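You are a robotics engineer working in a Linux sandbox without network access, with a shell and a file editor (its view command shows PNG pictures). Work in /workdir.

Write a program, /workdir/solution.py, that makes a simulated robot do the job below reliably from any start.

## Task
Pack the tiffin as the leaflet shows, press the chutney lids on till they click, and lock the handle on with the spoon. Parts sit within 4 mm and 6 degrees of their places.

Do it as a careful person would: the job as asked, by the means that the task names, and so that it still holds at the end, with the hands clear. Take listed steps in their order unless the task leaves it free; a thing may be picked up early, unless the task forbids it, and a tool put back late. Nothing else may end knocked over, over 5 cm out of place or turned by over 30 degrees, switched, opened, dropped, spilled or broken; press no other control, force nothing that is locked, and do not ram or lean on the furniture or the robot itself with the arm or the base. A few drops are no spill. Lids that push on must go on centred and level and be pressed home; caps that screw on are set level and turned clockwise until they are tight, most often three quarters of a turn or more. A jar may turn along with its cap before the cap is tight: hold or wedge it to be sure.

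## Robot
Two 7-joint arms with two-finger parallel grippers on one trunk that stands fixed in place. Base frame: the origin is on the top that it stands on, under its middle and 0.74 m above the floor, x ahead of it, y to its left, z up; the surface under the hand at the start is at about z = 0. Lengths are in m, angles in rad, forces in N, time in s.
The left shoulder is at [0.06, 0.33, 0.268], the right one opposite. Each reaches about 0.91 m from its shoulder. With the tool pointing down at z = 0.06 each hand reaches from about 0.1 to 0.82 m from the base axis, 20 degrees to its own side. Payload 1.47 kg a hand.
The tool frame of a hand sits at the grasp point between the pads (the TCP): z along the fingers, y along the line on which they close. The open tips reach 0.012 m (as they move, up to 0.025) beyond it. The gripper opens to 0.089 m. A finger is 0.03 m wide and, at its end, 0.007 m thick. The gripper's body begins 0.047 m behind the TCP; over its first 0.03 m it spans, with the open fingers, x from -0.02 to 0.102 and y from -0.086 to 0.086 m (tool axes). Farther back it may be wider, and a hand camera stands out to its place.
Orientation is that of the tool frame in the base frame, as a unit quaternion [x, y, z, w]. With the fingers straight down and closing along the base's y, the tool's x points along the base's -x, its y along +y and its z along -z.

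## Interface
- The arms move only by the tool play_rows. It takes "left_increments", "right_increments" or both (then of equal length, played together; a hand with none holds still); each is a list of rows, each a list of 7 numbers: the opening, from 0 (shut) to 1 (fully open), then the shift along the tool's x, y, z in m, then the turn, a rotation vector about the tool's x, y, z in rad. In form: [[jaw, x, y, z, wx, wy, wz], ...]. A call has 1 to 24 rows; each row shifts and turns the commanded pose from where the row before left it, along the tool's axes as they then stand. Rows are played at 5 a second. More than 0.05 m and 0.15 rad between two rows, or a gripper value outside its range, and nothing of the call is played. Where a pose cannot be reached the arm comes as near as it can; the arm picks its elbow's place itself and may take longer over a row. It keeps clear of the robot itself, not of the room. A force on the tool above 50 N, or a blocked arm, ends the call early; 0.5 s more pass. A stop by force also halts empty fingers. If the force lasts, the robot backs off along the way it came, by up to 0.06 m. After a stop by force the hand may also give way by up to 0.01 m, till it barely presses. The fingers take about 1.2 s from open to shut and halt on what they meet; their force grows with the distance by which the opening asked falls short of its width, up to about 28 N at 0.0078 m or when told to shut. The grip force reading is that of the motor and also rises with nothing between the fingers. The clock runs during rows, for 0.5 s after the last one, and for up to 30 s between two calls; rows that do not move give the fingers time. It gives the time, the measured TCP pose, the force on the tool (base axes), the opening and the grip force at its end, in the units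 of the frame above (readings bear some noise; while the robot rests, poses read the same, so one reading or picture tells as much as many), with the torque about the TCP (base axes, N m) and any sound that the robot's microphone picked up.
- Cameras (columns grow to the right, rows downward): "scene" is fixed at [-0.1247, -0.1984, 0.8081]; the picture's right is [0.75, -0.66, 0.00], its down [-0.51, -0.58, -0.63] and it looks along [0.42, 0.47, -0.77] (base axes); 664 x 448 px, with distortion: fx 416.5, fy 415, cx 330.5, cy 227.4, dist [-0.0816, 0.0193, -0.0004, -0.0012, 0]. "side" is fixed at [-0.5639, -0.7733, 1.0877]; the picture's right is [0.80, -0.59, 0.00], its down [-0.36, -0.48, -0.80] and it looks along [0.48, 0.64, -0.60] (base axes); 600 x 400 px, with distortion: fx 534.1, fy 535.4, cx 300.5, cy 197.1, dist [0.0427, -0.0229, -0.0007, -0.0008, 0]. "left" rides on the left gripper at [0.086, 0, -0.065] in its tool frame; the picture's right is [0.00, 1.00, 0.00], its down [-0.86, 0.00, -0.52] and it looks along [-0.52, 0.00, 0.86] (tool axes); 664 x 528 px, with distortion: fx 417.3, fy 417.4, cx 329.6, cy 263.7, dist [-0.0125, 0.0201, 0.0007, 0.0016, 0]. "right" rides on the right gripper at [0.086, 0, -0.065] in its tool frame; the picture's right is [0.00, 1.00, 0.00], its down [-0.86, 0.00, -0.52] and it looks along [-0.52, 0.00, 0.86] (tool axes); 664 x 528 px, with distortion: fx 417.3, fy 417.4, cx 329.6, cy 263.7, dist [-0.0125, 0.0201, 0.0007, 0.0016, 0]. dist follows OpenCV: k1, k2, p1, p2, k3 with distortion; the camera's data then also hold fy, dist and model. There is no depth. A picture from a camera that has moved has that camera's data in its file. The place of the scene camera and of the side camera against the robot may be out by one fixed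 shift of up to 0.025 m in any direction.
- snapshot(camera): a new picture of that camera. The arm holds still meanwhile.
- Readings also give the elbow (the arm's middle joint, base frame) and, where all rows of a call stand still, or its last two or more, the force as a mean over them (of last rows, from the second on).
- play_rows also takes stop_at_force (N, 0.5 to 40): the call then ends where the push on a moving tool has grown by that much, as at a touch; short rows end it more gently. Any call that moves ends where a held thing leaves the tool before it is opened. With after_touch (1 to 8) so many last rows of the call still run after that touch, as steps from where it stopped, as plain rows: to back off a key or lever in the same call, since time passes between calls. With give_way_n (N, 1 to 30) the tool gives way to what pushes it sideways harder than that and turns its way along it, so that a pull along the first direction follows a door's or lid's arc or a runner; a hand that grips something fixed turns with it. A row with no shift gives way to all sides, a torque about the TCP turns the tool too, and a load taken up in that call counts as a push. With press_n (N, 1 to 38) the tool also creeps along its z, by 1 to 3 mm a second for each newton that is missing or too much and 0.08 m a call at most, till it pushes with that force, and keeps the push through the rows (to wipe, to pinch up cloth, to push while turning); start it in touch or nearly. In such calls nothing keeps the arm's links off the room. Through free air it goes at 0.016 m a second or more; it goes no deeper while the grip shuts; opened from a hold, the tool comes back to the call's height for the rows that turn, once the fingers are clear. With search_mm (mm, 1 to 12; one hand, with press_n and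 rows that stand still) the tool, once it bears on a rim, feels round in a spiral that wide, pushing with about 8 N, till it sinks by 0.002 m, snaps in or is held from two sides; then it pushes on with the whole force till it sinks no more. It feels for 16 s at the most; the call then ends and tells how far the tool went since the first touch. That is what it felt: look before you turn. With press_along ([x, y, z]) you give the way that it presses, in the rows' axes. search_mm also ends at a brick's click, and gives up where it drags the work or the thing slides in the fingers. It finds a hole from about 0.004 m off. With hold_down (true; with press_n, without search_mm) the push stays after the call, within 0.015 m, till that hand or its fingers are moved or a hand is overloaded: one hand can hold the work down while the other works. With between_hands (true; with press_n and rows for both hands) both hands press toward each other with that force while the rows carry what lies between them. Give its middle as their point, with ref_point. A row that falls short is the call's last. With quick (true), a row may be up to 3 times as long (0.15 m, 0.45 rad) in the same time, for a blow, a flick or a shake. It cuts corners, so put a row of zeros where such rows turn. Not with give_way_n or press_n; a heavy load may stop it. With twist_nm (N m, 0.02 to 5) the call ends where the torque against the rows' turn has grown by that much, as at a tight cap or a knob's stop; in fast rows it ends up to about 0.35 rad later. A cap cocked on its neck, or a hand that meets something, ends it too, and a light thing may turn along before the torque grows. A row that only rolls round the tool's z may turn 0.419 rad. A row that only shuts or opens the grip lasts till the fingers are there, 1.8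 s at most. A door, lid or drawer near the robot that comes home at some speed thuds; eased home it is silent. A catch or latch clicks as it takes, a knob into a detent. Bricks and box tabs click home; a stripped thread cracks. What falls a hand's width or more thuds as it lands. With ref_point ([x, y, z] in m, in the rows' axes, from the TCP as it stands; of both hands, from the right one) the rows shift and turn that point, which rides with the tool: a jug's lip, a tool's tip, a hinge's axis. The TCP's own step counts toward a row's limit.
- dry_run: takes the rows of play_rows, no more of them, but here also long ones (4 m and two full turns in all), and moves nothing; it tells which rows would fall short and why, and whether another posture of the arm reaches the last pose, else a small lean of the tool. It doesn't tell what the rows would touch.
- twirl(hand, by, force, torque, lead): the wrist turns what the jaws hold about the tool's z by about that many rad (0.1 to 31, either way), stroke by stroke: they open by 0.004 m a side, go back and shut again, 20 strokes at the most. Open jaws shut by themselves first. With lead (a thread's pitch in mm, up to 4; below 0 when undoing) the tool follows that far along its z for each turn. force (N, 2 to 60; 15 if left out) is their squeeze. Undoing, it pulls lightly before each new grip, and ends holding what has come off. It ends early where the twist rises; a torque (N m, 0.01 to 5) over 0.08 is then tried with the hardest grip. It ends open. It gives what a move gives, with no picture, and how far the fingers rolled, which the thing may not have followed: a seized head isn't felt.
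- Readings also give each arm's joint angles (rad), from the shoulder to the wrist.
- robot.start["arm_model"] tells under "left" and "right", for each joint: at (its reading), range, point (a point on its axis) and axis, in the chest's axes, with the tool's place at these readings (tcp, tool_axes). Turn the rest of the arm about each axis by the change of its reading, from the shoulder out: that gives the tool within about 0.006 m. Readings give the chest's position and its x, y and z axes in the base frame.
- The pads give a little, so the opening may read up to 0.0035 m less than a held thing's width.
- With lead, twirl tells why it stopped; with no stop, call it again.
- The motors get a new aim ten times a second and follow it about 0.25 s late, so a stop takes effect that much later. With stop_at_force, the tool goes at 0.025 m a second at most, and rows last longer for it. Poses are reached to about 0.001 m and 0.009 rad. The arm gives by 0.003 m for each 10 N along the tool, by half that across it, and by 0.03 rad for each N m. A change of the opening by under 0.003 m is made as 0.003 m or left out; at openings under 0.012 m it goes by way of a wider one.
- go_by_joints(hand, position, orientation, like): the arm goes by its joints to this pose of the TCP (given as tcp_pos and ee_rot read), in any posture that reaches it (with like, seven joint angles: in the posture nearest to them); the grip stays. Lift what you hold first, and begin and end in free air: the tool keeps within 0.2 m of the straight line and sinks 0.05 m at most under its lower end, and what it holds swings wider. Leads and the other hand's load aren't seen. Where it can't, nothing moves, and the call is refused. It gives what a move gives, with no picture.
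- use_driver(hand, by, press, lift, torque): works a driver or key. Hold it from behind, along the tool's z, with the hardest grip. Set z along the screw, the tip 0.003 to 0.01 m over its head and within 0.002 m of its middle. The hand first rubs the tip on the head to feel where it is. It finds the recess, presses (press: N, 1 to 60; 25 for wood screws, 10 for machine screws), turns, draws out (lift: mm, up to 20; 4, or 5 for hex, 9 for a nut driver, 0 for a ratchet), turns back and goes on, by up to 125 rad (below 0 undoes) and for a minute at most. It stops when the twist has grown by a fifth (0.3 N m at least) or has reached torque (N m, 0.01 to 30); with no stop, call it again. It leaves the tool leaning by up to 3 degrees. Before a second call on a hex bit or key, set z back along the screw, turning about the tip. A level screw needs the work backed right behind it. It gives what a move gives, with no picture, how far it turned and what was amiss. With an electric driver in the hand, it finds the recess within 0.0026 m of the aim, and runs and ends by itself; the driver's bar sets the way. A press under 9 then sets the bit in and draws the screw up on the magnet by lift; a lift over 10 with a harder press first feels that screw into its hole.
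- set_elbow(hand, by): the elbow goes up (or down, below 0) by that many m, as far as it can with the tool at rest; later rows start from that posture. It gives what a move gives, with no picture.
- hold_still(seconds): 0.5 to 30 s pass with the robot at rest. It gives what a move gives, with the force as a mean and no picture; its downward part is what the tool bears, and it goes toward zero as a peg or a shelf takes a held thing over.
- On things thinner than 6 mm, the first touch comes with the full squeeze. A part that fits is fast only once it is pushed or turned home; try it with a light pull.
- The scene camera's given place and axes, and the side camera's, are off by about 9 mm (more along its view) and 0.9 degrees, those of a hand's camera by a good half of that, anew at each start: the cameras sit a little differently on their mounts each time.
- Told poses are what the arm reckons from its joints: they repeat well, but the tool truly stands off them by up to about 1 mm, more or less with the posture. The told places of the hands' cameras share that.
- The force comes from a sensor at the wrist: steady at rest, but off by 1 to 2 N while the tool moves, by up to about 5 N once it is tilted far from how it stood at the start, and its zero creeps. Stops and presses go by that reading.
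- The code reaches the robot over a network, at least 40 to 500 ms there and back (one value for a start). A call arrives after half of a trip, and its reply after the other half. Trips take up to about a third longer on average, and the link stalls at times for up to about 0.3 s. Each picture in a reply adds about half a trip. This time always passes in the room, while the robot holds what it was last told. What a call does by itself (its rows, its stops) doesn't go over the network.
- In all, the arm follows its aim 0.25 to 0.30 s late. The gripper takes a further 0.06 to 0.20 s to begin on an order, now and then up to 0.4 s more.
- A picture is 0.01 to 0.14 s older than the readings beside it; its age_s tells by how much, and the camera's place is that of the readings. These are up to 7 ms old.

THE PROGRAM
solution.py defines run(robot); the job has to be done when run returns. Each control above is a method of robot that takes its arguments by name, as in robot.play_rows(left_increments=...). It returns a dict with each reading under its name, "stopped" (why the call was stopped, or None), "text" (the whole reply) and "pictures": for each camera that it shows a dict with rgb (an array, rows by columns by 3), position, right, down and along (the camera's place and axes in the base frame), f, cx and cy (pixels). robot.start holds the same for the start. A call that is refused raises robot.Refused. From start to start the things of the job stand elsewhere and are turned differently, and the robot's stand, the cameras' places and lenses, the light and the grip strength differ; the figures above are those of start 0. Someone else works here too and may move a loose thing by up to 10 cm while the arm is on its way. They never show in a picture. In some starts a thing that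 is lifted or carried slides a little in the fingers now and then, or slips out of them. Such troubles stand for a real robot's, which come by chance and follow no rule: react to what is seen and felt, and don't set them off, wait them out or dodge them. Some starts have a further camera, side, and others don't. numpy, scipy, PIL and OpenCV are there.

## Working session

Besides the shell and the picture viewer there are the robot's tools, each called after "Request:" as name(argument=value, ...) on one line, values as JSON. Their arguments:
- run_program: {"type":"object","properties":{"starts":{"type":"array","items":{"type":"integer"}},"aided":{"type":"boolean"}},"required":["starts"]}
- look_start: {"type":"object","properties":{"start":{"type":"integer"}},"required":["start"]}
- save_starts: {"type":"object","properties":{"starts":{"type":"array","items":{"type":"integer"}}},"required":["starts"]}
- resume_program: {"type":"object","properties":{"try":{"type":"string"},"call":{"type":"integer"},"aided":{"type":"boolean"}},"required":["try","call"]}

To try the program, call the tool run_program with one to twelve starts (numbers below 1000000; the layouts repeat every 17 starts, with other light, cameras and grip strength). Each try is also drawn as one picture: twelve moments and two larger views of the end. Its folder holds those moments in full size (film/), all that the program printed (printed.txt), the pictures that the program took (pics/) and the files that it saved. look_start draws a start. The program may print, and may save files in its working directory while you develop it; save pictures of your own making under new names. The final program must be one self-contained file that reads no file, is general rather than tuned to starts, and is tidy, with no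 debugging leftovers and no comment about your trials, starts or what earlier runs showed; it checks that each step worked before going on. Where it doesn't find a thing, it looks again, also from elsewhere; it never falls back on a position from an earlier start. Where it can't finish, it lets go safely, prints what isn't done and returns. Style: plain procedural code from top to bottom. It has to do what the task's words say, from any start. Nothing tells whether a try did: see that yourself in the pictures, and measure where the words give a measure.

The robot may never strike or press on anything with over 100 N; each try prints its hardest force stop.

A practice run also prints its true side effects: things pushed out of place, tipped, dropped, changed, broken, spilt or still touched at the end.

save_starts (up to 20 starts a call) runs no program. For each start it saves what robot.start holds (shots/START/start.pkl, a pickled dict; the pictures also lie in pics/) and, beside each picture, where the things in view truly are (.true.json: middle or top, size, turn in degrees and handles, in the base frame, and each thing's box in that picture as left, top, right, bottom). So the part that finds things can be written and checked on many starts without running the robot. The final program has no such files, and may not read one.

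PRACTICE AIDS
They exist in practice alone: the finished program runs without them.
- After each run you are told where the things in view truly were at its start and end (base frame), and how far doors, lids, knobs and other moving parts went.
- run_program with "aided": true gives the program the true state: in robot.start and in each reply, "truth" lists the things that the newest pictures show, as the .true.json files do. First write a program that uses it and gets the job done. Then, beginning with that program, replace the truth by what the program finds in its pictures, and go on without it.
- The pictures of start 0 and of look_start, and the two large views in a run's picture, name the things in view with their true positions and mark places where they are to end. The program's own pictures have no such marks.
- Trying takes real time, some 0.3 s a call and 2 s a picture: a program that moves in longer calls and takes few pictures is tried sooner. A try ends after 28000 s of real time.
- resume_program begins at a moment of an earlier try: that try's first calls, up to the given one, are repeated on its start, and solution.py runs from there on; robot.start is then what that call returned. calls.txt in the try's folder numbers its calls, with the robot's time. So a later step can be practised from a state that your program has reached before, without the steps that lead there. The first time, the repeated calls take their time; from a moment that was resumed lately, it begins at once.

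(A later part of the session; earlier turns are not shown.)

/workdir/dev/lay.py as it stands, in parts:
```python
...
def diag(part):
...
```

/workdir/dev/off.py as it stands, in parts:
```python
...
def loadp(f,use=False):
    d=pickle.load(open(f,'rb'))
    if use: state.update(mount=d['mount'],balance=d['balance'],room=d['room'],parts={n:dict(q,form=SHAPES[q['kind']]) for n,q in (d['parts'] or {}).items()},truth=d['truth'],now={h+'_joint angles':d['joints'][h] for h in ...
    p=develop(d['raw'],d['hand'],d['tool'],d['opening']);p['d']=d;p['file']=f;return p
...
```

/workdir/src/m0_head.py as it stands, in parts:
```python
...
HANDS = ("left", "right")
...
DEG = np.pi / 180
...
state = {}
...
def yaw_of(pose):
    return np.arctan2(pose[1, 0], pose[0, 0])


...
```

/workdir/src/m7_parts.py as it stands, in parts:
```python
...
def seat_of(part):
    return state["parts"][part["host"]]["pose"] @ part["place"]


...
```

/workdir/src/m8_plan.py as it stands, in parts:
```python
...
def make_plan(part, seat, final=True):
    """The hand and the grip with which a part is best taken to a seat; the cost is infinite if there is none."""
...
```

```bash
cd /workdir && cat src/m0_head.py src/m1_arm.py src/m2_move.py src/dbg.py
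```

```text
"""Packs the cheela tiffin as its leaflet shows and locks the handle on with the spoon.

Poses are 4 x 4 matrices in the base frame. A part's frame sits in the middle of its
underside. The carrier's x axis runs through its two uprights, toward the spoon's bowl.
"""
import itertools

import cv2
import numpy as np
from numpy.linalg import inv as inverse
from scipy import ndimage
from scipy.optimize import least_squares
from scipy.spatial.transform import Rotation

HANDS = ("left", "right")
OTHER = {"left": "right", "right": "left"}
FULL_OPEN = 0.0888
MM = 0.001
DEG = np.pi / 180
STILL = [[0.0] * 6] * 3
state = {}


# ---------------------------------------------------------------- poses

def rot_y(angle):
    c, s = np.cos(angle), np.sin(angle)
    return np.array([[c, 0, s], [0, 1, 0], [-s, 0, c]])


def rot_z(angle):
    c, s = np.cos(angle), np.sin(angle)
    return np.array([[c, -s, 0], [s, c, 0], [0, 0, 1]])


def frame(position, axes):
    result = np.eye(4)
    result[:3, :3], result[:3, 3] = axes, position
    return result


def at(x=0.0, y=0.0, z=0.0, yaw=0.0):
    return frame((x, y, z), rot_z(yaw))


def twist(six):
    """The pose given by a shift and a rotation vector."""
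    return frame(six[:3], Rotation.from_rotvec(six[3:]).as_matrix())


def untwist(pose):
    return np.r_[pose[:3, 3], Rotation.from_matrix(pose[:3, :3]).as_rotvec()]


def moved(pose, points):
    return np.asarray(points) @ pose[:3, :3].T + pose[:3, 3]


def raised(pose, height):
    return at(z=height) @ pose


def yaw_of(pose):
    return np.arctan2(pose[1, 0], pose[0, 0])


def tilt_of(pose):
    return np.arccos(np.clip(pose[2, 2], -1, 1))


def apart(first, second):
    """Level distance between two poses."""
    return np.linalg.norm(first[:2, 3] - second[:2, 3])


def tool_down(x=0.0, y=0.0, z=0.0, heading=0.0, pitch=0.0):
    """A tool pose with the fingers down. The camera looks along heading; pitch swings the fingers that way."""
    return frame((x, y, z), rot_z(heading) @ rot_y(np.pi - pitch))


# ---------------------------------------------------------------- the arms and the room around them

SHOULDER = {"left": np.array([0.06, 0.33, 0.268]), "right": np.array([0.06, -0.33, 0.268])}
SENSE = {"left": -1, "right": 1}
LINKS = np.array([(0, 0, 0), (0, 0, 0), (0, 0, 0), (0.0525, 0, 0.293), (-0.0775, 0, 0.3425), (0, 0, 0),
                  (-0.076, 0, 0.097)])
FLANGE = at(z=0.1498, yaw=np.pi)
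LOWEST = np.array([-2.9, -1.3, -2.9, 0.6, -2.92, -1.5, -2.92])
HIGHEST = np.array([2.9, 1.75, 2.9, 3.08, 2.92, 2.9, 2.92])
# Ways to hold an arm: the swings of the wrist round the tool's axis, and the way the upper arm leans (0 for either).
# In all but the first the wrist is turned over, which brings the hand close to its own shoulder.
STANCES = [((0.0, 0.2, -0.2, 0.4, -0.4, 0.6, -0.6, 0.85, -0.85), 0)] + [
    ((2.7 * side, 2.5 * side, 2.3 * side), lean) for side in (1, -1) for lean in (1, -1)]
LENS = np.array([0.086, 0, -0.065])
# Balls (joint, place, radius) that cover an arm: the shoulder and upper arm, the elbow and forearm, the wrist.
ARM_BALLS = ((1, (0, 0.045, 0.03), 0.07), (1, (0, -0.045, 0.03), 0.07), (2, (0, 0, 0.15), 0.06),
             (3, (0, 0, 0), 0.09), (3, (-0.03, 0.07, 0), 0.075), (3, (-0.0775, 0, 0.08), 0.08), (3, (-0.0775, 0, 0.2), 0.06),
             (4, (0, 0, 0), 0.07), (4, (0, 0.053, -0.012), 0.05), (6, (0, 0, -0.1), 0.052))
# The camera's pole and the feet of the two arms.
TRUNK_BALLS = np.array([(0, 0, 0.03, 0.055), (0.025, 0, 0.09, 0.048)]
                       + [(-0.01 - 0.13 * t, 0, 0.13 + 0.55 * t, 0.04) for t in np.linspace(0, 1, 12)]
                       + [(*SHOULDER[hand][:2], z, 0.055 if z else 0.066) for hand in HANDS for z in np.arange(5) * 0.05])


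def joint_frames(hand, joints):
    """The frames of the seven joints and of the tool."""
    result, current = [], frame(SHOULDER[hand], np.eye(3))
    for index, angle in enumerate(joints):
        current = current @ frame(LINKS[index], rot_y(angle) if index % 2 else rot_z(SENSE[hand] * angle))
        result.append(current)
    return result + [current @ FLANGE]


def joints_for(hand, tool, swing, lean=0):
    """Joint angles for a tool pose, with the wrist swung that far round the tool's axis; None if out of reach."""
    flange = tool @ inverse(FLANGE)
    shoulder = moved(inverse(flange), SHOULDER[hand])
    roll = (np.pi - np.arctan2(shoulder[1], shoulder[0]) + swing) % (2 * np.pi) - np.pi
    wrist = flange[:3, :3] @ rot_z(-roll)
    span = wrist.T @ (flange[:3, 3] - SHOULDER[hand]) - LINKS[6]
    upper, fore = np.linalg.norm(LINKS[3:5], axis=1)
    bend = (span @ span - upper ** 2 - fore ** 2) / (2 * upper * fore)
    if abs(bend) > 1:
        return None
    elbow = np.arccos(bend) + np.arcsin(LINKS[3, 0] / upper) - np.arcsin(LINKS[4, 0] / fore)
    across, _, along = rot_y(-elbow) @ LINKS[3] + LINKS[4]
    if abs(span[1]) > 0.97 * abs(across):
        return None
    turn = np.arcsin(-span[1] / across)
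    if abs(swing) > 2:
        turn = np.copysign(np.pi, turn) - turn
    nod = np.arctan2(across * np.cos(turn), along) - np.arctan2(span[0], span[2])
    nod = (nod + 2) % (2 * np.pi) - 2
    axes = wrist @ rot_y(-nod) @ rot_z(-turn) @ rot_y(-elbow)
    lean = lean or -np.sign(axes[2, 0])
    spin = np.arctan2(lean * axes[2, 1], -lean * axes[2, 0]) if np.hypot(*axes[2, :2]) > 0.02 else 0.0
    axes = axes @ rot_z(-spin)
    joints = np.array([np.arctan2(-axes[0, 1], axes[1, 1]), np.arctan2(-axes[2, 0], axes[2, 2]),
                       spin, elbow, turn, nod, roll])
    joints[::2] *= SENSE[hand]
    return joints if np.all(joints > LOWEST) and np.all(joints < HIGHEST) else None


def stance_of(hand, joints):
    turn = SENSE[hand] * joints[4]
    return STANCES[0 if abs(turn) < np.pi / 2 else 1 + 2 * int(turn > 0) + int(joints[1] < 0)]


def tip_reach(opening):
    """How far the fingertips stand beyond the TCP."""
    return np.sqrt(0.055 ** 2 - (opening / 2 - 0.0089) ** 2) - 0.030


def hand_balls(opening):
    """Balls (x, y, z, radius) that cover the gripper and its camera, in the tool frame."""
    half, tip = opening / 2, tip_reach(opening)
    finger = np.array([(0.009, half + 0.003, tip - 0.006, 0.006), (-0.009, half + 0.003, tip - 0.006, 0.006),
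                       (0, half + 0.004, tip - 0.02, 0.012), (0, half + 0.008, tip - 0.045, 0.013),
                       (0, half + 0.024, -0.036, 0.012), (0, min(half + 0.037, 0.073), -0.054, 0.014),
                       (0, 0.018, -0.082, 0.04)])
    body = [(0, 0, -0.12, 0.045), (0, 0, -0.17, 0.045), (0.089, 0, -0.082, 0.024), (0.055, 0, -0.1, 0.02),
            (-0.04, 0, -0.098, 0.025)]
    return np.vstack([finger, finger * (1, -1, 1, 1), body])


def arm_balls(hand, joints, tool_balls):
    """Balls that cover an arm's links, and those of its tool, in the base frame."""
    frames = joint_frames(hand, joints)
    links = np.array([(*moved(frames[index], place), radius) for index, place, radius in ARM_BALLS])
    return links, np.c_[moved(frames[7], tool_balls[:, :3]), tool_balls[:, 3]]


def gap_between(first, second):
    distance = np.linalg.norm(first[:, None, :3] - second[None, :, :3], axis=2)
    return (distance - first[:, None, 3] - second[None, :, 3]).min()


def surroundings(hand, ignore=(), other_joints=None):
    """What a hand has to keep clear of: the other arm as balls, and things as posts (x, y, radius, top)."""
    other = OTHER[hand]
    arm = arm_balls(other, joints_now(other) if other_joints is None else other_joints, hand_balls(FULL_OPEN))
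    return np.vstack(arm), posts_of_things(ignore)


def clearance(hand, joints, tool_balls, around):
    """The least gap between an arm in this posture and everything around it. Gaps to the arms count less."""
    links, tool = arm_balls(hand, joints, tool_balls)
    balls = np.vstack([links[2:], tool])
    x, y, z, radius = balls.T
    room, posts = state["room"], around[1]
    gaps = [room["front"] - x, room["left"] - y, np.maximum(y - room["clutter"], z - 0.19)]
    for foot, low, high in room["leaflets"]:
        gaps.append(np.maximum.reduce([low - y, y - high, z - 0.28, 0.875 * (foot - x) + 0.484 * z]))
    level = np.hypot(x - posts[:, :1], y - posts[:, 1:2]) - posts[:, 2:3]
    gaps.extend(np.maximum(level, z - posts[:, 3:]))
    padded = np.c_[x, y, z, np.maximum(radius, 0.022)]
    to_arms = min(gap_between(padded, around[0]) - 0.005, gap_between(padded[5:], links[:3]) + 0.008)
    return min((np.min(gaps, axis=0) - radius).min(), gap_between(balls[1:], TRUNK_BALLS), 0.6 * to_arms)


def doubt_about(hand, joints):
    """A cost for how near a posture is to those that the robot has refused."""
    offsets = [np.abs(joints - other) for side, other in state["refused"] if side == hand]
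    return sum(np.inf if offset.max() < 0.1 else 0.7 * (offset[:6].max() < 0.4) for offset in offsets)


def postures(hand, stance, tools, tool_balls, around, margin=0.004):
    """Yields (cost, joint angles at the first pose) for every swing of the wrist in which all the poses are clear."""
    swings, lean = stance
    for swing in swings:
        chain, least = [], 1.0
        for tool in tools:
            joints = joints_for(hand, tool, swing, lean)
            if joints is None or (chain and abs(joints[6] - chain[-1][6]) > 1.5):
                break
            least = min(least, clearance(hand, joints, tool_balls, around))
            if least < margin:
                break
            chain.append(joints)
        else:
            doubt = doubt_about(hand, chain[0])
            if doubt < np.inf:
                yield abs(swing - swings[0]) + 0.01 / (least - margin + 0.004) + doubt, chain[0]
            if least > 0.025 and not doubt:
                return


def best_posture(hand, stance, tool, tool_balls, around, margin=0.004):
    found = postures(hand, stance, [tool], tool_balls, around, margin)
    return min(found, key=lambda posture: posture[0], default=(0, None))[1]


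def stretch_is_clear(hand, start, end, tool_balls, around, steady):
    """Whether the arm can go by its joints between two postures, no closer to things than at the ends."""
    if steady:
        first, middle, last = (joint_frames(hand, joints)[7][2, :3] for joints in (start, (start + end) / 2, end))
        if np.linalg.norm(middle - (first + last) / 2) > 0.15:
            return False
    if any(doubt_about(hand, joints) == np.inf for joints in pieces(hand, start, end)[:-1]):
        return False
    needed = min(0.014, *(clearance(hand, joints, tool_balls, around) - 0.002 for joints in (start, end)))
    count = int(sweep(start, end) / 0.02) + 2
    steps = sorted(np.linspace(0, 1, count + 1)[1:-1], key=lambda step: abs(step - 0.5))
    return all(clearance(hand, start + (end - start) * step, tool_balls, around) > needed for step in steps)


def sweep(start, end):
    """Roughly how far the arm's links move between two postures."""
    return np.abs(end - start) @ (0.5, 0.5, 0.3, 0.4, 0.2, 0.2, 0.12)


def pieces(hand, start, end):
    """The postures that cut a stretch into pieces on which the tool neither strays nor sinks far."""
    middle = (start + end) / 2
    first, between, last = (joint_frames(hand, joints)[7][:3, 3] for joints in (start, middle, end))
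    if np.linalg.norm(between - (first + last) / 2) < 0.15 and between[2] > min(first[2], last[2]) - 0.03:
        return [end]
    return pieces(hand, start, middle) + pieces(hand, middle, end)


def stations(hand, ends, tool_balls, around):
    """Yields postures to pass through: straight over the two ends first, then anywhere."""
    ends = [(stance_of(hand, joints), joint_frames(hand, joints)[7]) for joints in ends]
    for height in (0.14, 0.22, 0.28, 0.35):
        for stance, tool in ends:
            if tool[2, 3] < height - 0.01:
                yield best_posture(hand, stance, raised(tool, height - tool[2, 3]), tool_balls, around)
    chance, first, last = state["chance"], ends[0][1][:2, 3], ends[1][1][:2, 3]
    for stance, tool in ends * 300:
        place = first + chance.random() * (last - first) + chance.normal(0, 0.08, 2)
        turned = frame((*place, chance.uniform(0.12, 0.38)), rot_z(chance.normal(0, 1.2)) @ tool[:3, :3])
        yield best_posture(hand, stance, turned, tool_balls, around, 0.02)


def find_route(hand, start, goal, tool_balls, around, steady, roundabout=False):
    """Postures that lead clear of everything from one posture to another, or None."""
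    def link(chains, joints):
        nearest = sorted(chains, key=lambda chain: sweep(chain[-1], joints) + 0.1 * len(chain))[:3]
        return next((chain + [joints] for chain in nearest
                     if stretch_is_clear(hand, chain[-1], joints, tool_balls, around, steady)), None)

    if not roundabout and stretch_is_clear(hand, start, goal, tool_balls, around, steady):
        return pieces(hand, start, goal)
    outward, homeward = [[start]], [[goal]]
    for joints in itertools.islice(stations(hand, (start, goal), tool_balls, around), 8 * roundabout, None):
        if joints is not None:
            out, home = link(outward, joints), link(homeward, joints)
            if out and home:
                chain = out + home[-2::-1]
                return [piece for a, b in zip(chain, chain[1:]) for piece in pieces(hand, a, b)]
            if out or home:
                (outward if out else homeward).append(out or home)
    return None




# ---------------------------------------------------------------- moving

def call(name, **arguments):
    reply = getattr(state["robot"], name)(**arguments)
    state["now"].update(reply)
    state["heard"] += [line for line in reply["text"].splitlines() if line.startswith("heard")]
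    if "left the tool" in (reply["stopped"] or ""):
        state["slipped at"] = tool_now(state["at work"])
    odd_lines(name, reply)  #DBG
    return reply


def joints_now(hand):
    return np.array(state["now"][hand + "_joint angles"], float)


def tool_now(hand):
    now = state["now"]
    return frame(now[hand + "_tcp_pos"], Rotation.from_quat(now[hand + "_ee_rot"]).as_matrix())


def opening_now(hand):
    return float(state["now"][hand + "_grip_width"])


def force_now(hand):
    return np.array(state["now"][hand + "_ft_force"], float)


def play(hand, rows, openings=None, **more):
    """Plays rows and keeps count of the commanded pose; False if the call was stopped."""
    openings = openings or [state["jaw"][hand]] * len(rows)
    increments = [[opening / FULL_OPEN, *row] for opening, row in zip(openings, rows)]
    stopped = call("play_rows", **{hand + "_increments": increments}, **more)["stopped"]
    for row in rows:
        state["aim"][hand] = state["aim"][hand] @ twist(row)
    if stopped:
        state["aim"][hand] = tool_now(hand)
    return not stopped


def set_jaw(hand, opening, beyond=0.0):
    """Sets the opening. Fingers that shut a little beyond it and ease back come to rest more quietly on soft food."""
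    if state["jaw"][hand] != opening:
        state["jaw"][hand] = opening
        if not play(hand, STILL, [opening - beyond, opening, opening]):
            call("hold_still", seconds=2)
            play(hand, STILL)


def glide(hand, goal, step=5 * MM, stop=8.0):
    """Moves the tool straight to a pose in rows of about that step; False if a push of stop newtons ends it early."""
    free = force_now(hand)
    for _ in range(12):
        start = state["aim"][hand]
        whole = untwist(inverse(start) @ goal)
        count = int(max(np.linalg.norm(whole[:3]) / step, np.linalg.norm(whole[3:]) / 0.04 + 1))
        poses = [start @ twist(whole * share) for share in np.linspace(0, 1, count + 1)[:25]]
        if not play(hand, [untwist(inverse(a) @ b).tolist() for a, b in zip(poses, poses[1:])], stop_at_force=stop):
            note("glide stop", ((tool_now(hand) - goal)[:3, 3] * 1000).round(1), force_now(hand))  #DBG
            if "row's line" in state["now"]["stopped"]:
                gone = moved(inverse(start), tool_now(hand)[:3, 3])
                state["aim"][hand] = start @ twist(whole * (gone @ whole[:3]) / (whole[:3] @ whole[:3]))
            return False
        lag = (tool_now(hand) - poses[-1])[:3, 3]
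        if np.linalg.norm(lag) > 1.9 * MM and np.linalg.norm(force_now(hand) - free) < 1.5:
            note("REBASE", (lag * 1000).round(1))  #DBG
            state["aim"][hand] = at(*lag) @ poses[-1]
        elif count <= 24:
            note("glide", (goal[:3, 3] * 1000).round(1), (untwist(inverse(goal) @ tool_now(hand)) * 1000).round(1), force_now(hand), opening_now(hand), level=2)  #DBG
            return True
    return False


def go_to_posture(hand, joints):
    tool = joint_frames(hand, joints)[7]
    try:
        reply = call("go_by_joints", hand=hand, position=tool[:3, 3].tolist(), like=joints.tolist(),
                     orientation=Rotation.from_matrix(tool[:3, :3]).as_quat().tolist())
    except state["robot"].Refused as refusal:
        note("refused", hand, joints, refusal)  #DBG
        state["refused"].append((hand, joints))
        return False
    note("go", hand, joints.round(2), np.abs(joints_now(hand) - joints).max().round(3), reply["stopped"], level=0 if reply["stopped"] else 2)  #DBG
    state["aim"][hand] = tool_now(hand) if reply["stopped"] else tool
    return not reply["stopped"]


def travel(hand, goal, load=None, laden=None):
    """Takes the arm through free air to a posture. load names a held part; laden are balls that cover it and the hand."""
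    tool_balls, around = laden if load else hand_balls(opening_now(hand)), surroundings(hand, (load,))
    for attempt in range(2):
        route = find_route(hand, joints_now(hand), goal, tool_balls, around, load not in (None, "spoon"), attempt > 0)
        note("route", hand, attempt, route and len(route), level=2 if route else 0)  #DBG
        if route and all(go_to_posture(hand, joints) for joints in route):
            return True
    return False


import pickle,time
np.set_printoptions(precision=4,suppress=True,linewidth=200)
def note(*a,level=1):
    t=state['now'].get('time_s',0) if 'now' in state else 0
    if level<0 or state.get('offline'):print(f'[{t:.0f}]',*a)
    if not state.get('offline'):
        with open('log.txt','a') as f:print(f'[{t:.1f}]',['!','',' '][max(level,0)],*a,file=f)
def keep(raw,reply,hand,tag=''):
    n=state['count']=state.get('count',-1)+1
    state['truth']=reply.get('truth')
    pickle.dump(dict(raw=raw,truth=reply.get('truth'),hand=hand,opening=opening_now(hand),tool=tool_now(hand),aim=state['aim'][hand],joints={h:joints_now(h) for h in HANDS},tag=tag,mount=state['mount'],balance=state['balance'],room=state.get('room'),parts={n:{k:v for k,v in q.items() if k!='form'} for n,q in state.get('parts',{}).items()},calls=state.get('calls'),jaw=state.get('jaw'),parked=state.get('parked'),aims=state['aim']),open(f'p{n:03d}.pkl','wb'))
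    note('picture',n,hand,tag,level=2)
KNOWN=('every row','time_s','left_','right_','chest','head pan','left joints allow','right joints allow')
def odd_lines(name,reply):
    state['calls']=state.get('calls',0)+1
    state['truth']=reply.get('truth') or state.get('truth')
    for o in reply.get('truth') or []:
        if o['name'].startswith(('tiffin carrier','mint','tomato')):
            c=np.array(o['centre']);k=state.setdefault('last',{});d=c-k.setdefault(o['name'],c)
            if np.abs(d).max()>0.0015:
                k[o['name']]=c
                if abs(d[2])<0.002 and c[2]<0.1:note('SHOVED',o['name'],(d*1000).round(),name)
    for l in reply.get('text','').splitlines():
        if l.strip() and not l.startswith(KNOWN) and name!='snapshot':note('said',name,l[:300])
TRUE_NAME={'carrier':'tiffin carrier','two-part tin':'two-part','four-part tin':'four-part','cover':'shallow','handle':'carrying','spoon':'locking','roll':'cheela roll','laddu':'laddu','lid':'chutney pot lid'}
def truth_of(part,pose):
    n=TRUE_NAME.get(part['kind']) or {'red':'tomato','green':'mint'}[part['tint']]
    T=[o for o in state.get('truth') or [] if o['name'].startswith(n)]
    return min(T,key=lambda o:np.linalg.norm(np.array(o['centre'])-moved(pose,(0,0,o['size'][2]/2))),default=None)
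def off_truth(part,pose):
    o=truth_of(part,pose)
    if o is None:return None
    per=part['form']['period']/DEG
    d=(moved(inverse(pose),o['centre'])-(0,0,o['size'][2]/2))*1000
    if abs(d).max()>45 and part['name']=='red lid':return None
    return f"{d.round(1)} y{((o['yaw']-yaw_of(pose)/DEG+per/2)%per-per/2) if per else 0:.1f} t{o['tilt']}/{tilt_of(pose)/DEG:.0f}"
def true_in_carrier(part):
    c=state['parts']['carrier'];o=truth_of(c,c['pose'])
    if o is None:return None
    y=yaw_of(c['pose'])/DEG;T=at(*o['centre'][:2],0,(y+(o['yaw']-y+90)%180-90)*DEG);q=part;P=np.eye(4)
    while q is not c:P=q['place']@P;q=state['parts'][q['host']]
    return off_truth(part,T@P)
def restore(robot,f):
    d=pickle.loads(f) if isinstance(f,bytes) else pickle.load(open(f,'rb'))
    state.update({"robot": robot, "now": dict(robot.start), "refused": [], "at work": d['hand'], "measured by": d['hand'], "mount": d['mount'], "balance": d['balance'],"jaw": {h:v*(FULL_OPEN if max(d['jaw'].values())>0.09 else 1) for h,v in d['jaw'].items()}, "heard": [], "chance": np.random.default_rng(0),'aim':d['aims'],'room':d['room'],'parked':d['parked'],'truth':d['truth'],'calls':d['calls'],'parts':{n:dict({'clicked':False,'misses':0,'play':0.0018},**{k:v for k,v in q.items() if k!='play'},form=SHAPES[q['kind']]) for n,q in d['parts'].items()}})
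    for n,k,t,h,p in LEAFLET:state['parts'][n]['place']=at(*np.multiply(p,MM))
def summary():
    L=open('log.txt').read()
    print({k:L.count(k) for k in ('refused','FAILED','search','leant','left the tool','fall short','thud','SHOVED','lowered',' plan ') if k in L})
    if state.get('truth'):
        print('; '.join(l.split('! ')[1].split(' seen')[0].replace(' tin','').replace('first ','1').replace('second ','2').replace('third ','3').replace('fourth ','4')+l.split('true')[1].replace(' t0/0','').replace('/0','').replace(' y0.0','') for l in L.splitlines() if ' seen ' in l).replace('  ',' ').replace('  ',' '))
if 'run' in globals():
    real_run=run
    def run(robot):
        try:real_run(robot)
        except StopIteration:pass
        summary()
```

```bash
cd /workdir && cat dev/ed.py dev/lg.sh dev/off.py dev/lay.py dev/t_lay.py dev/build.py; ls runs/039_start24 | head -30; cat src/m6_look.py
```

```text
import re
def sub(f,a,b,n=1):
    f='/workdir/src/'+[x for x in __import__('os').listdir('/workdir/src') if x.startswith(f)][0]
    s=open(f).read()
    assert a in s,(f,a)
    open(f,'w').write(s.replace(a,b) if n==0 else s.replace(a,b,n))
def put(text,after=None):
    """replace top-level functions by name in src; new ones go after the previous one"""
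    import glob
    for block in re.split(r'\n\n\n(?=def )',text.strip('\n')):
        name=re.match(r'def (\w+)',block).group(1);done=False
        for target in (name,after):
            for f in glob.glob('/workdir/src/m*.py'):
                s=open(f).read()
                m=re.search(r'^def %s\(.*?(?=\n\n\n|\n?\Z)'%target,s,re.S|re.M)
                if m:
                    open(f,'w').write(s[:m.start()]+(block if target==name else m.group(0)+'\n\n\n'+block)+s[m.end():]);done=True;break
            if done:break
        assert done,name
        after=name
def drop(name):
    import glob
    for f in glob.glob('/workdir/src/m*.py'):
        s=open(f).read()
        m=re.search(r'^def %s\(.*?(\n\n\n|\Z)'%name,s,re.S|re.M)
        if m: open(f,'w').write(s[:m.start()]+s[m.end():]);return
    assert 0,name
#!/bin/bash
# lg.sh run_start t0 t1 [exclude-pattern]
awk -v a=$2 -v b=$3 '{t=substr($1,2)+0; if(t>=a&&t<=b)print}' /workdir/runs/$1/log.txt | grep -v "${4:- go \| picture \|found\| glide \[}" | sed -e 's/the force on the tool changed by as much as was asked; the commanded pose now lies on the row.s line, as far along as the tool got/FORCE/' -e 's/  */ /g' | cut -c1-230
import sys,glob,pickle,os
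for m in sorted(glob.glob('/workdir/src/m*.py'))+['/workdir/src/dbg.py']: exec(compile(open(m).read(),m,'exec'))
state.update(offline=True,mount={h:np.zeros(6) for h in HANDS},balance={h:np.ones(3) for h in HANDS})
def reset(): state.update(mount={h:np.zeros(6) for h in HANDS},balance={h:np.ones(3) for h in HANDS})
def loadp(f,use=False):
    d=pickle.load(open(f,'rb'))
    if use: state.update(mount=d['mount'],balance=d['balance'],room=d['room'],parts={n:dict(q,form=SHAPES[q['kind']]) for n,q in (d['parts'] or {}).items()},truth=d['truth'],now={h+'_joint angles':d['joints'][h] for h in HANDS})
    p=develop(d['raw'],d['hand'],d['tool'],d['opening']);p['d']=d;p['file']=f;return p
def tile(I,n,name='a'):
    I=list(I);H=max(i.shape[0] for i in I);W=max(i.shape[1] for i in I)
    I=[np.pad(np.uint8(np.clip(i,0,255)),((0,H-i.shape[0]),(0,W-i.shape[1]),(0,0))) for i in I]
    while len(I)%n:I.append(I[0]*0)
    cv2.imwrite(f'/workdir/pics/{name}.png',np.vstack([np.hstack(I[i:i+n]) for i in range(0,len(I),n)])[:,:,::-1])
def loadrun(d,cal=True):
    reset();F=sorted(glob.glob(d+'/p*.pkl'));P=[loadp(f) for f in F[:30]]
    for h in HANDS: state['balance'][h]=balance_colours([p for p in P[:12] if p['hand']==h])
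    for l in open(d+'/log.txt'):
        if 'mount' in l:
            w=l.split('mount')[1];state['mount'][w.split()[0]]=np.array(w.split('[')[1].split(']')[0].split(),float)/1000
    for p in P:correct(p)
    T={}
    for p in P:
        for o in p['d']['truth'] or []:T[o['name'],round(o['centre'][0],2),round(o['centre'][1],2)]=o
    return P,list(T.values())
def draw(p,items,zoom=3,pad=15,size=None):
    px=[project(p,moved(pose,edges_in_view(SHAPES[k],pose,p)[0])) for k,pose in items];A=np.vstack(px)
    lo=np.maximum(A.min(0)-pad,0).astype(int);hi=np.minimum(A.max(0)+pad,[664,528]).astype(int)
    if size:zoom=size/max(hi-lo)
    im=cv2.resize(p['raw'][lo[1]:hi[1],lo[0]:hi[0]],None,fx=zoom,fy=zoom,interpolation=cv2.INTER_CUBIC)
    for a,c in zip(px,itertools.cycle([(255,0,255),(0,80,255),(0,255,255)])):
        for u in a: cv2.circle(im,tuple(np.int32(((u-lo+0.5)*zoom-0.5)*16).tolist()),18,c,-1,cv2.LINE_AA,4)
    return im[::-1,::-1]
exec(open('dev/off.py').read())
import json
def layout(s):
    T={}
    for k in (s,s+17,s+34):
        for f in glob.glob(f'shots/{k}/pics/*.true.json'):
            d=json.load(open(f));d=d if isinstance(d,list) else d.get('things',d.get('truth'))
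            for o in d:
                if not any(o['name']==q['name'] and np.hypot(o['centre'][0]-q['centre'][0],o['centre'][1]-q['centre'][1])<0.02 for q in T.values()):T[len(T)]=o
    K={'tiffin carrier':('carrier','steel'),'two-part':('two-part tin','steel'),'four-part':('four-part tin','steel'),'shallow':('cover','steel'),'carrying':('handle','steel'),'locking':('spoon','steel'),'cheela roll':('roll','yellow'),'laddu':('laddu','orange'),'mint':('pot','green'),'tomato':('pot','red'),'chutney pot lid':('lid',None)}
    parts={n:dict(name=n,kind=k,tint=t,form=SHAPES[k],host=h,place=at(*np.array(pl)*MM),pose=None,packed=k=='carrier') for n,k,t,h,pl in LEAFLET}
    for o in T.values():
        k=[v for n,v in K.items() if o['name'].startswith(n)][0]
        w=[p for p in parts.values() if p['pose'] is None and p['kind']==k[0] and k[1] in(None,p['tint'])]
        if w:w[0]['pose']=at(*o['centre'][:2],o['foot_top_z'][0],o['yaw']*DEG)
    return parts
ROOMS=pickle.load(open('dev/rooms.pkl','rb'))
def setup(s):
    state['parts']=layout(s);state['room']=dict(ROOMS[s]);state['room']['clutter']=state['room']['left']
    state['parked']={h:parking_posture(h) for h in HANDS};state['refused']=[];state['at work']='left'
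    state['room']['clutter']=(lambda q:(q[:,1]-q[:,2]).min())(posts_of_things(()))-0.13
def why(hand,joints,tool_balls,around):
    links, tool = arm_balls(hand, joints, tool_balls)
    balls = np.vstack([links[2:], tool]);x, y, z, radius = balls.T
    room, posts = state["room"], around[1]
    G={'front':room["front"] - x,'left':room["left"] - y,'clutter':np.maximum(y - room["clutter"], z - 0.19)}
    for i,(foot, low, high) in enumerate(room["leaflets"]):G[f'leaf{i}']=np.maximum.reduce([low - y, y - high, z - 0.28, 0.875 * (foot - x) + 0.484 * z])
    if len(posts):G['posts']=np.maximum(np.hypot(x - posts[:, :1], y - posts[:, 1:2]) - posts[:, 2:3], z - posts[:, 3:]).min(0)
    o=[((g-radius).min(),k,int((g-radius).argmin())) for k,g in G.items()]+[(.6*gap_between(balls, around[0]),'other',0),(gap_between(balls[1:],TRUNK_BALLS),'trunk',0),(.6*(gap_between(balls[5:], links[:3])+.008),'own',0)]
    return min(o)
def diag(part):
    def ba(hand,wrist,options,tool_balls,ignore):
        r=best_approach(hand,wrist,options,tool_balls,ignore,99)
        if r[0]<np.inf:return f'ok{r[0]:.1f}'
        if min(o[0] for o in options)==np.inf:return 'crowded'
        around = surroundings(hand, ignore, state["parked"][OTHER[hand]]);B=[(-9,'ik',0)]
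        for c,t,tools in options:
            if c==np.inf:continue
            for sw in wrist[0]:
                J=[joints_for(hand,T,sw,wrist[1]) for T in tools]
                if any(j is None for j in J):continue
                B.append(min(why(hand,j,tool_balls,around if i==0 else (around[0],around[1][:0]))+(i,) for i,j in enumerate(J)))
        b=max(B);return 'ik' if b[0]==-9 else f'{b[1]}#{b[2]}@{b[3]}:{b[0]*1000:.0f}'
    st=grips_of(part)
    for tool in st['tools'][:1]:
        picks, places = pick_options(part, tool), place_options(part, tool, seat_of(part), True)
        laden = np.vstack([hand_balls(st["width"]), part_balls(part['name'], inverse(tool))])
        print('     ',part['name'],part['pose'][:2,3].round(2),' | '.join(f"{h[0]}{i} {ba(h,w,picks,hand_balls(st['wide']),())}>{ba(h,w,places,laden,(part['name'],))}" for h in HANDS for i,w in enumerate(STANCES)))
exec(open('dev/lay.py').read())
import time
state['chance']=np.random.default_rng(0)
for s in map(int,sys.argv[1:]):
    setup(s);t0=time.time()
    for p in state['parts'].values():
        if p['pose'] is None:p['skip']=True
    choose_spoon_side();out=[]
    for part in list(state['parts'].values())[1:]:
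        for k in range(2):
            if part.get('skip'):out.append('?');break
            plan=make_plan(part,seat_of(part));tag=''
            if plan['cost']==np.inf:diag(part);plan=plan_relay(part);tag='R'
            if plan['cost']==np.inf:out.append(part['name']+':INF');break
            h=state['at work']=plan['hand'];tb=np.vstack([hand_balls(GRIPS[part['kind']]['width']),part_balls(part['name'],inverse(plan['tool']))])
            r=find_route(h,plan['over_part'],plan['over_seat'],tb,surroundings(h,(part['name'],),state['parked'][OTHER[h]]),part['kind']!='spoon')
            out.append(f"{tag}{h[0]}{STANCES.index(stance_of(h,plan['over_part'])) or ''}:{plan['cost']:.1f}/{len(r) if r else 'NOROUTE'}")
            if not tag:break
            part['pose']=plan['spot']
        part['pose']=seat_of(part);part['packed']=True
    print(s,round(time.time()-t0),'s',' '.join(out),flush=True)
import sys,glob,re
# usage: build.py [final] [extra files...]
final='final' in sys.argv
mods=sorted(glob.glob('/workdir/src/m*.py'))
txt=''.join(open(m).read() for m in mods)
if final:
    txt=''.join(l for l in txt.splitlines(True) if not l.rstrip().endswith('#DBG')).replace('.Refused as refusal:','.Refused:')
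else:
    txt+=open('/workdir/src/dbg.py').read()
    for a in sys.argv[1:]:
        if a.endswith('.pkl'):
            import pickle,zlib
            d=pickle.load(open(a,'rb'));d.pop('raw');print('resume at call',d['calls'],d['tag']);txt+='import zlib\nSAVED=zlib.decompress(%r)\n'%zlib.compress(pickle.dumps(d))
        else: txt+=open(a).read()
open('/workdir/solution.py','w').write(txt)
print(len(txt.splitlines()),'lines')
calls.txt
film
film.png
log.txt
p000.pkl
p001.pkl
p002.pkl
p003.pkl
p004.pkl
p005.pkl
p006.pkl
p007.pkl
p008.pkl
p009.pkl
p010.pkl
p011.pkl
p012.pkl
p013.pkl
p014.pkl
p015.pkl
p016.pkl
p017.pkl
p018.pkl
p019.pkl
p020.pkl
p021.pkl
p022.pkl
p023.pkl
p024.pkl
p025.pkl


# ---------------------------------------------------------------- looking round

SIGHT = np.array([-0.33, 0, 0.944])
HEADINGS = np.arange(12) * 30 * DEG


def eye_on(spot, distance, heading, pitch=0.0, lean=0.0):
    """The tool pose from which the hand's camera sees a spot clear of the fingers."""
    axes = (tool_down(heading=heading, pitch=pitch) @ twist([0, 0, 0, lean, 0, 0]))[:3, :3]
    return frame(spot - axes @ (LENS + distance * SIGHT), axes)


def parking_posture(hand):
    """A posture that leans as far to the arm's own side as the room allows, with the shoulder's slim side inward."""
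    for share in np.linspace(1, -0.1, 12):
        joints = np.array([-1.9, 0.4 * share, 1.9 - 1.2 * share, 1.55 - 0.3 * share, 0, 1.5, 0])
        if clearance(hand, joints, hand_balls(FULL_OPEN), (TRUNK_BALLS, np.zeros((0, 4)))) > 0.035:
            break
    return joints


def park(hand):
    goal = state["parked"][hand]
    return np.abs(joints_now(hand) - goal).max() < 0.05 or travel(hand, goal)


def look_from(hand, tools):
    """Takes a picture from the first of some tool poses that the arm can get to."""
    around, stances = surroundings(hand), dict.fromkeys([stance_of(hand, joints_now(hand)), STANCES[0]])
    for stance, tool in itertools.product(stances, tools):
        joints = best_posture(hand, stance, tool, hand_balls(opening_now(hand)), around, margin=0.012)
        if joints is not None and travel(hand, joints):
            return [take_picture(hand)]
    return []


def look_round_the_room():
    """Each hand turns on the spot and takes pictures, before any arm goes anywhere."""
    pictures = []
    for hand in HANDS:
        joints, own = joints_now(hand), []
        for roll in np.copysign(1, joints[6]) * np.linspace(2.6, -2.6, 6):
            if go_to_posture(hand, np.r_[joints[:6], roll]) or not own:
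                own.append(take_picture(hand))
        state["balance"][hand] = balance_colours(own)
        for picture in own:
            correct(picture)
        pictures += own
    state["room"] = measure_room(pictures)
    state["parked"] = {hand: parking_posture(hand) for hand in HANDS}
    note("room", [state["room"][key] for key in ("front", "left", "leaflets")])  #DBG
    return pictures


def survey(hand, phase=0):
    """Pictures of the hand's side of the table, from all sorts of heights and angles."""
    manners = ((0.34, 0, 0), (0.36, -0.35, 0.2), (0.45, 0.2, -0.25), (0.33, -0.2, -0.25), (0.42, 0.1, 0.3))
    room, pictures = state["room"], []
    ends = (room["left"] - 0.14, room["left"] - 1.0)
    rows = np.linspace(ends[0], min(0.15, ends[0] - 0.3), 3) if hand == "left" else \
        np.linspace(ends[1], max(0.0, ends[1] + 0.3), 3)
    spots = [(x, y, 0) for index, y in enumerate(rows) for x in (0.17, 0.35, 0.52)[::1 - 2 * (index % 2)]]
    park(OTHER[hand])
    for index, spot in enumerate(spots, phase):
        distance, pitch, lean = manners[index % len(manners)]
        headings = sorted(HEADINGS, key=lambda heading: -np.cos(heading - 1.3 * index))
        pictures += look_from(hand, [eye_on(np.array(spot), distance + more, heading, pitch, lean)
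                                     for more in (0, 0.05) for heading in headings])
    return pictures
```

```bash
cd /workdir && tail -15 runs/039_start24/log.txt | cut -c1-220; ls runs/039_start24/p*.pkl | tail -1; grep -n leant runs/039_start22/log.txt | cut -c1-300; cat > /tmp/d24.py <<'E'
exec(open('dev/lay.py').read())
f=sorted(glob.glob('runs/039_start24/p*.pkl'))[-1]
p=loadp(f,True);state['parked']=p['d']['parked'];state['refused']=[];state['at work']='left';state['chance']=np.random.default_rng(0)
for n,q in state['parts'].items():print(n,q['pose'][:3,3].round(3),round(yaw_of(q['pose'])/DEG),q['packed'])
print({k:v for k,v in state['room'].items() if k!='bare'},state['parked'])
diag(state['parts']['second roll'])
E
python3 /tmp/d24.py
```

```text
[585.8]   go right [ 0.95 -0.24 -0.    2.25 -0.    1.14  1.03] 0.037 None
[586.9]   picture 61 right inspect
[586.9]   route right 0 1
[591.4]   go right [ 0.95 -0.24  0.    2.24 -0.    1.14 -2.12] 0.025 None
[592.5]   picture 62 right inspect
[592.5]  track carrier 0.7 moved [-0.   0.2 -0.4  0.   0.   1.7] true [-0.3  0.5  1.3] y0.3 t0/0 inspect
[592.5]  track lower tin 0.97 moved [-0.2 -0.3  0.2  0.  -0.  -2.3] true [0.1 0.2 0.4] y0.4 t0/0 inspect
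[592.5]  track first roll 0.81 moved [-0.2 -1.3 -0.  -0.  -0.  -4.3] true [-0.1  0.5  0.4] y-0.3 t0/0 inspect
[592.5] ! first roll r seen [-0.2 -1.3 -0. ] true [-0.2 -2.   0. ] y-1.0 t0/0
[592.5]  plan second roll inf None None None False
[592.5]   route right 0 2
[596.7]   go right [-0.47  0.08  0.34  1.74 -0.    1.32 -1.06] 0.05 None
[599.4]   go right [-1.9   0.4   0.7   1.25  0.    1.5   0.  ] 0.054 None
[599.4]   route left 0 1
[600.2]   go left [-1.9  -0.04  2.02  1.58  0.    1.5   0.  ] 0.14 None
runs/039_start24/p062.pkl
134:[236.9]  said play_rows the left upper arm leant on something, up to 4 N
137:[238.9]  said go_by_joints the left upper arm leant on something, up to 8 N
carrier [ 0.293 -0.004 -0.   ] -94 True
lower tin [ 0.293 -0.004  0.004] -94 True
first roll [ 0.312 -0.006  0.01 ] -94 True
second roll [ 0.245 -0.233  0.004] 179 False
middle tin [0.306 0.391 0.001] 28 False
red pot [ 0.446 -0.14   0.   ] 0 False
green pot [ 0.377 -0.206 -0.   ] 0 False
red lid [ 0.511 -0.364 -0.   ] 0 False
green lid [ 0.361 -0.298 -0.   ] 0 False
upper tin [0.504 0.359 0.   ] 93 False
first laddu [ 0.272 -0.294  0.004] 0 False
second laddu [ 0.267 -0.356  0.004] 0 False
third laddu [ 0.205 -0.352  0.005] 0 False
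fourth laddu [ 0.21  -0.29   0.005] 0 False
cover [0.432 0.169 0.001] 98 False
handle [ 0.461 -0.025  0.001] 4 False
spoon [ 0.51  -0.208  0.016] -87 False
{'front': np.float64(0.74), 'left': np.float64(0.5040000000000012), 'leaflets': [(np.float64(0.548), np.float64(-0.86), np.float64(-0.5479999999999997)), (np.float64(0.548), np.float64(-0.1959999999999994), np.float64(0.248000000000001))], 'clutter': np.float64(-0.517048013381744)} {'left': array([-1.9 , -0.04,  2.02,  1.58,  0.  ,  1.5 ,  0.  ]), 'right': array([-1.9 ,  0.4 ,  0.7 ,  1.25,  0.  ,  1.5 ,  0.  ])}
      second roll [ 0.24 -0.23] l0 ok1.3>ok2.5 | l1 ik>ok2.4 | l2 ik>ik | l3 ik>ok2.4 | l4 ik>ok2.4 | r0 ik>ok2.4 | r1 ok1.8>ok2.5 | r2 ok1.8>ok2.5 | r3 ok1.4>ok2.4 | r4 ok1.4>ik
```

```bash
cd /workdir && cat >> /tmp/d24.py <<'E'
q=state['parts']['second roll']
for w in HANDS:
    state['at work']=w
    pl=make_plan(q,seat_of(q));print(pl['cost'],pl.get('hand'))
E
python3 /tmp/d24.py | tail -3; grep " plan \|!" runs/039_start24/log.txt | cut -c1-220; sed -n 120,145p runs/039_start22/log.txt | cut -c1-220
```

```text
      second roll [ 0.24 -0.23] l0 ok1.3>ok2.5 | l1 ik>ok2.4 | l2 ik>ik | l3 ik>ok2.4 | l4 ik>ok2.4 | r0 ik>ok2.4 | r1 ok1.8>ok2.5 | r2 ok1.8>ok2.5 | r3 ok1.4>ok2.4 | r4 ok1.4>ik
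3.769019907188137 left
4.069019907188137 left
[116.5] ! route right 0 None
[116.5] ! route right 1 None
[150.1]  plan lower tin 0.7 right [ 1.1443  0.175  -0.      1.7801  0.      1.1864 -0.1283] [ 0.8342 -0.1291 -0.      2.1363 -0.      1.1344 -0.6681] False
[190.5]  plan lower tin 0.7 right [ 1.1443  0.175  -0.      1.7801  0.      1.1864 -0.1283] [ 0.8348 -0.128   0.      2.1352  0.      1.1345 -0.6668] False
[309.9] ! lower tin r seen [-0.3 -0.7  0.5] true [ 0.1 -1.   0. ] y0.0 t0/0
[309.9]  plan first roll 2.8 right [ 0.6694 -0.8026 -0.      2.7045 -0.      1.2397  0.7717] [ 0.9215 -0.1665  0.      2.2319  0.      1.0762 -0.5734] False
[356.6] ! FAILED first roll [172.7 -47.8  -5.9] y88.4 t0/0
[398.7] ! search first roll 0 0.86 [ 0.2508 -0.1742  0.0038] [-0.2 -0.2  0.2] y0.3 t0/0
[409.9] ! first roll r seen [172.9 -47.5  -6.2] true [172.6 -50.   -6. ] y88.0 t0/0
[409.9]  plan first roll 2.8 right [ 0.7085 -0.8482 -0.      2.7267 -0.      1.2632 -2.3232] [ 0.9215 -0.1669  0.      2.2323  0.      1.0762 -0.5711] False
[446.7] ! go right [ 0.71 -0.85 -0.    2.57  0.    1.42 -2.32] 0.033 stopped (right hand): the held thing left the tool; the commanded pose is now the measured one
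[461.6] ! FAILED first roll [171.7 -60.5  -6. ] y84.5 t0/0
[500.9] ! search first roll 0 0.84 [ 0.2445 -0.2331  0.004 ] [-0.5  0.9  0. ] y-0.1 t0/0
[500.9] ! search first roll 0 0.83 [ 0.2381 -0.1713  0.0039] [-0.   0.7  0.1] y-0.4 t0/0
[512.4] ! first roll r seen [171.1 -60.3  -6. ] true [171.5 -63.1  -6. ] y84.0 t0/0
[512.4]  plan first roll 2.8 right [ 0.7279 -0.8587 -0.      2.7315 -0.      1.2687  0.8952] [ 0.9114 -0.1892  0.      2.2545 -0.      1.0763 -0.5811] False
[592.5] ! first roll r seen [-0.2 -1.3 -0. ] true [-0.2 -2.   0. ] y-1.0 t0/0
[592.5]  plan second roll inf None None None False
[200.3]   route left 0 1
[201.7]   go left [-1.9   0.08  1.66  1.49  0.    1.5   0.  ] 0.055 None
[203.8]   route right 0 1
[206.4]   go right [ 1.03  0.16 -0.    1.8   0.    1.18 -0.66] 0.105 None
[206.4]   route right 0 1
[208.5]   go right [ 0.92  0.84  0.7   0.89 -0.5   1.54 -0.37] 0.011 None
[215.5]   glide [268.  299.4 108.7] [ 0.3 -0.2  0.4  3.2 -2.5 -4.7] [ 0.4 -0.2  0. ] 0.0253
[216.7]   picture 32 right pick lower tin
[216.7]  track lower tin 0.84 moved [ 0.4  0.8  0.  -0.  -0.  -7.1] true [-0.9 -0.   0.3] y0.1 t0/0 pick lower tin
[218.5]   glide [268.9 298.8  87.7] [-0.   0.3 -0.6  3.1 -2.5 -1.8] [ 0.2 -0.4  0. ] 0.0253
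[222.0]   glide [268.9 298.8  52.7] [-0.5  0.6 -0.6  3.1 -2.5 -1.8] [ 0.3 -0.4 -0.1] 0.0253
[225.6]  grip 0.0 0.0045 26.7 [ 0.3 -0.2 -0.2]
[226.6]   glide [268.9 298.8  58.7] [ 0.1  0.  -0.4  1.6 -1.2 -4.6] [ 0.2 -0.4 -1. ] 0.0045
[227.8]   picture 33 right pick lower tin
[236.9]  said play_rows the left upper arm leant on something, up to 4 N
[236.9]   glide [268.9 298.8 244. ] [ -0.9   1.1   2.5 -10.2  -9.8  -1.8] [ 2.1 -0.8 -5.3] 0.0048
[236.9]   route right 0 1
[238.9]  said go_by_joints the left upper arm leant on something, up to 8 N
[238.9]   go right [ 1.03  0.16 -0.    1.8   0.    1.18 -0.66] 0.042 None
[239.8]   glide [327.  116.7 244. ] [-0.1  0.2  0.1 -2.6 -3.  -3.2] [ 0.2 -0.5 -0.9] 0.0045
[241.0]   picture 34 right hold lower tin
[241.0]  hold lower tin 0.39 0.82 off grip [  2.7  -0.1  -2.    5.7 -50.6  14.9] slid [ -0.1  -0.2   1.1  -1.2 -44.    2.2] true [ 0.2 -0.4 -1.8] y-0.4 t2/0 0.0045
[241.0]  track carrier 0.77 moved [-0.  -0.1  0.   0.  -0.   0.3] true [-0.5 -0.   0.3] y-0.2 t0/0 hold lower tin
[242.4]   glide [327.4 116.1 245.1] [-0.3 -0.1  0.5  0.1  2.8 -3.8] [ 0.3 -0.5 -0.6] 0.0045
[243.8]   glide [327.4 116.1 242.1] [ 0.1 -0.1  0.   0.1  2.8 -3.8] [ 0.1 -0.5 -0.9] 0.0045
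[245.1]   glide [327.4 116.1 239.1] [-0.1 -0.1 -0.1  0.1  2.8 -3.8] [ 0.3 -0.4 -0.9] 0.0045
```

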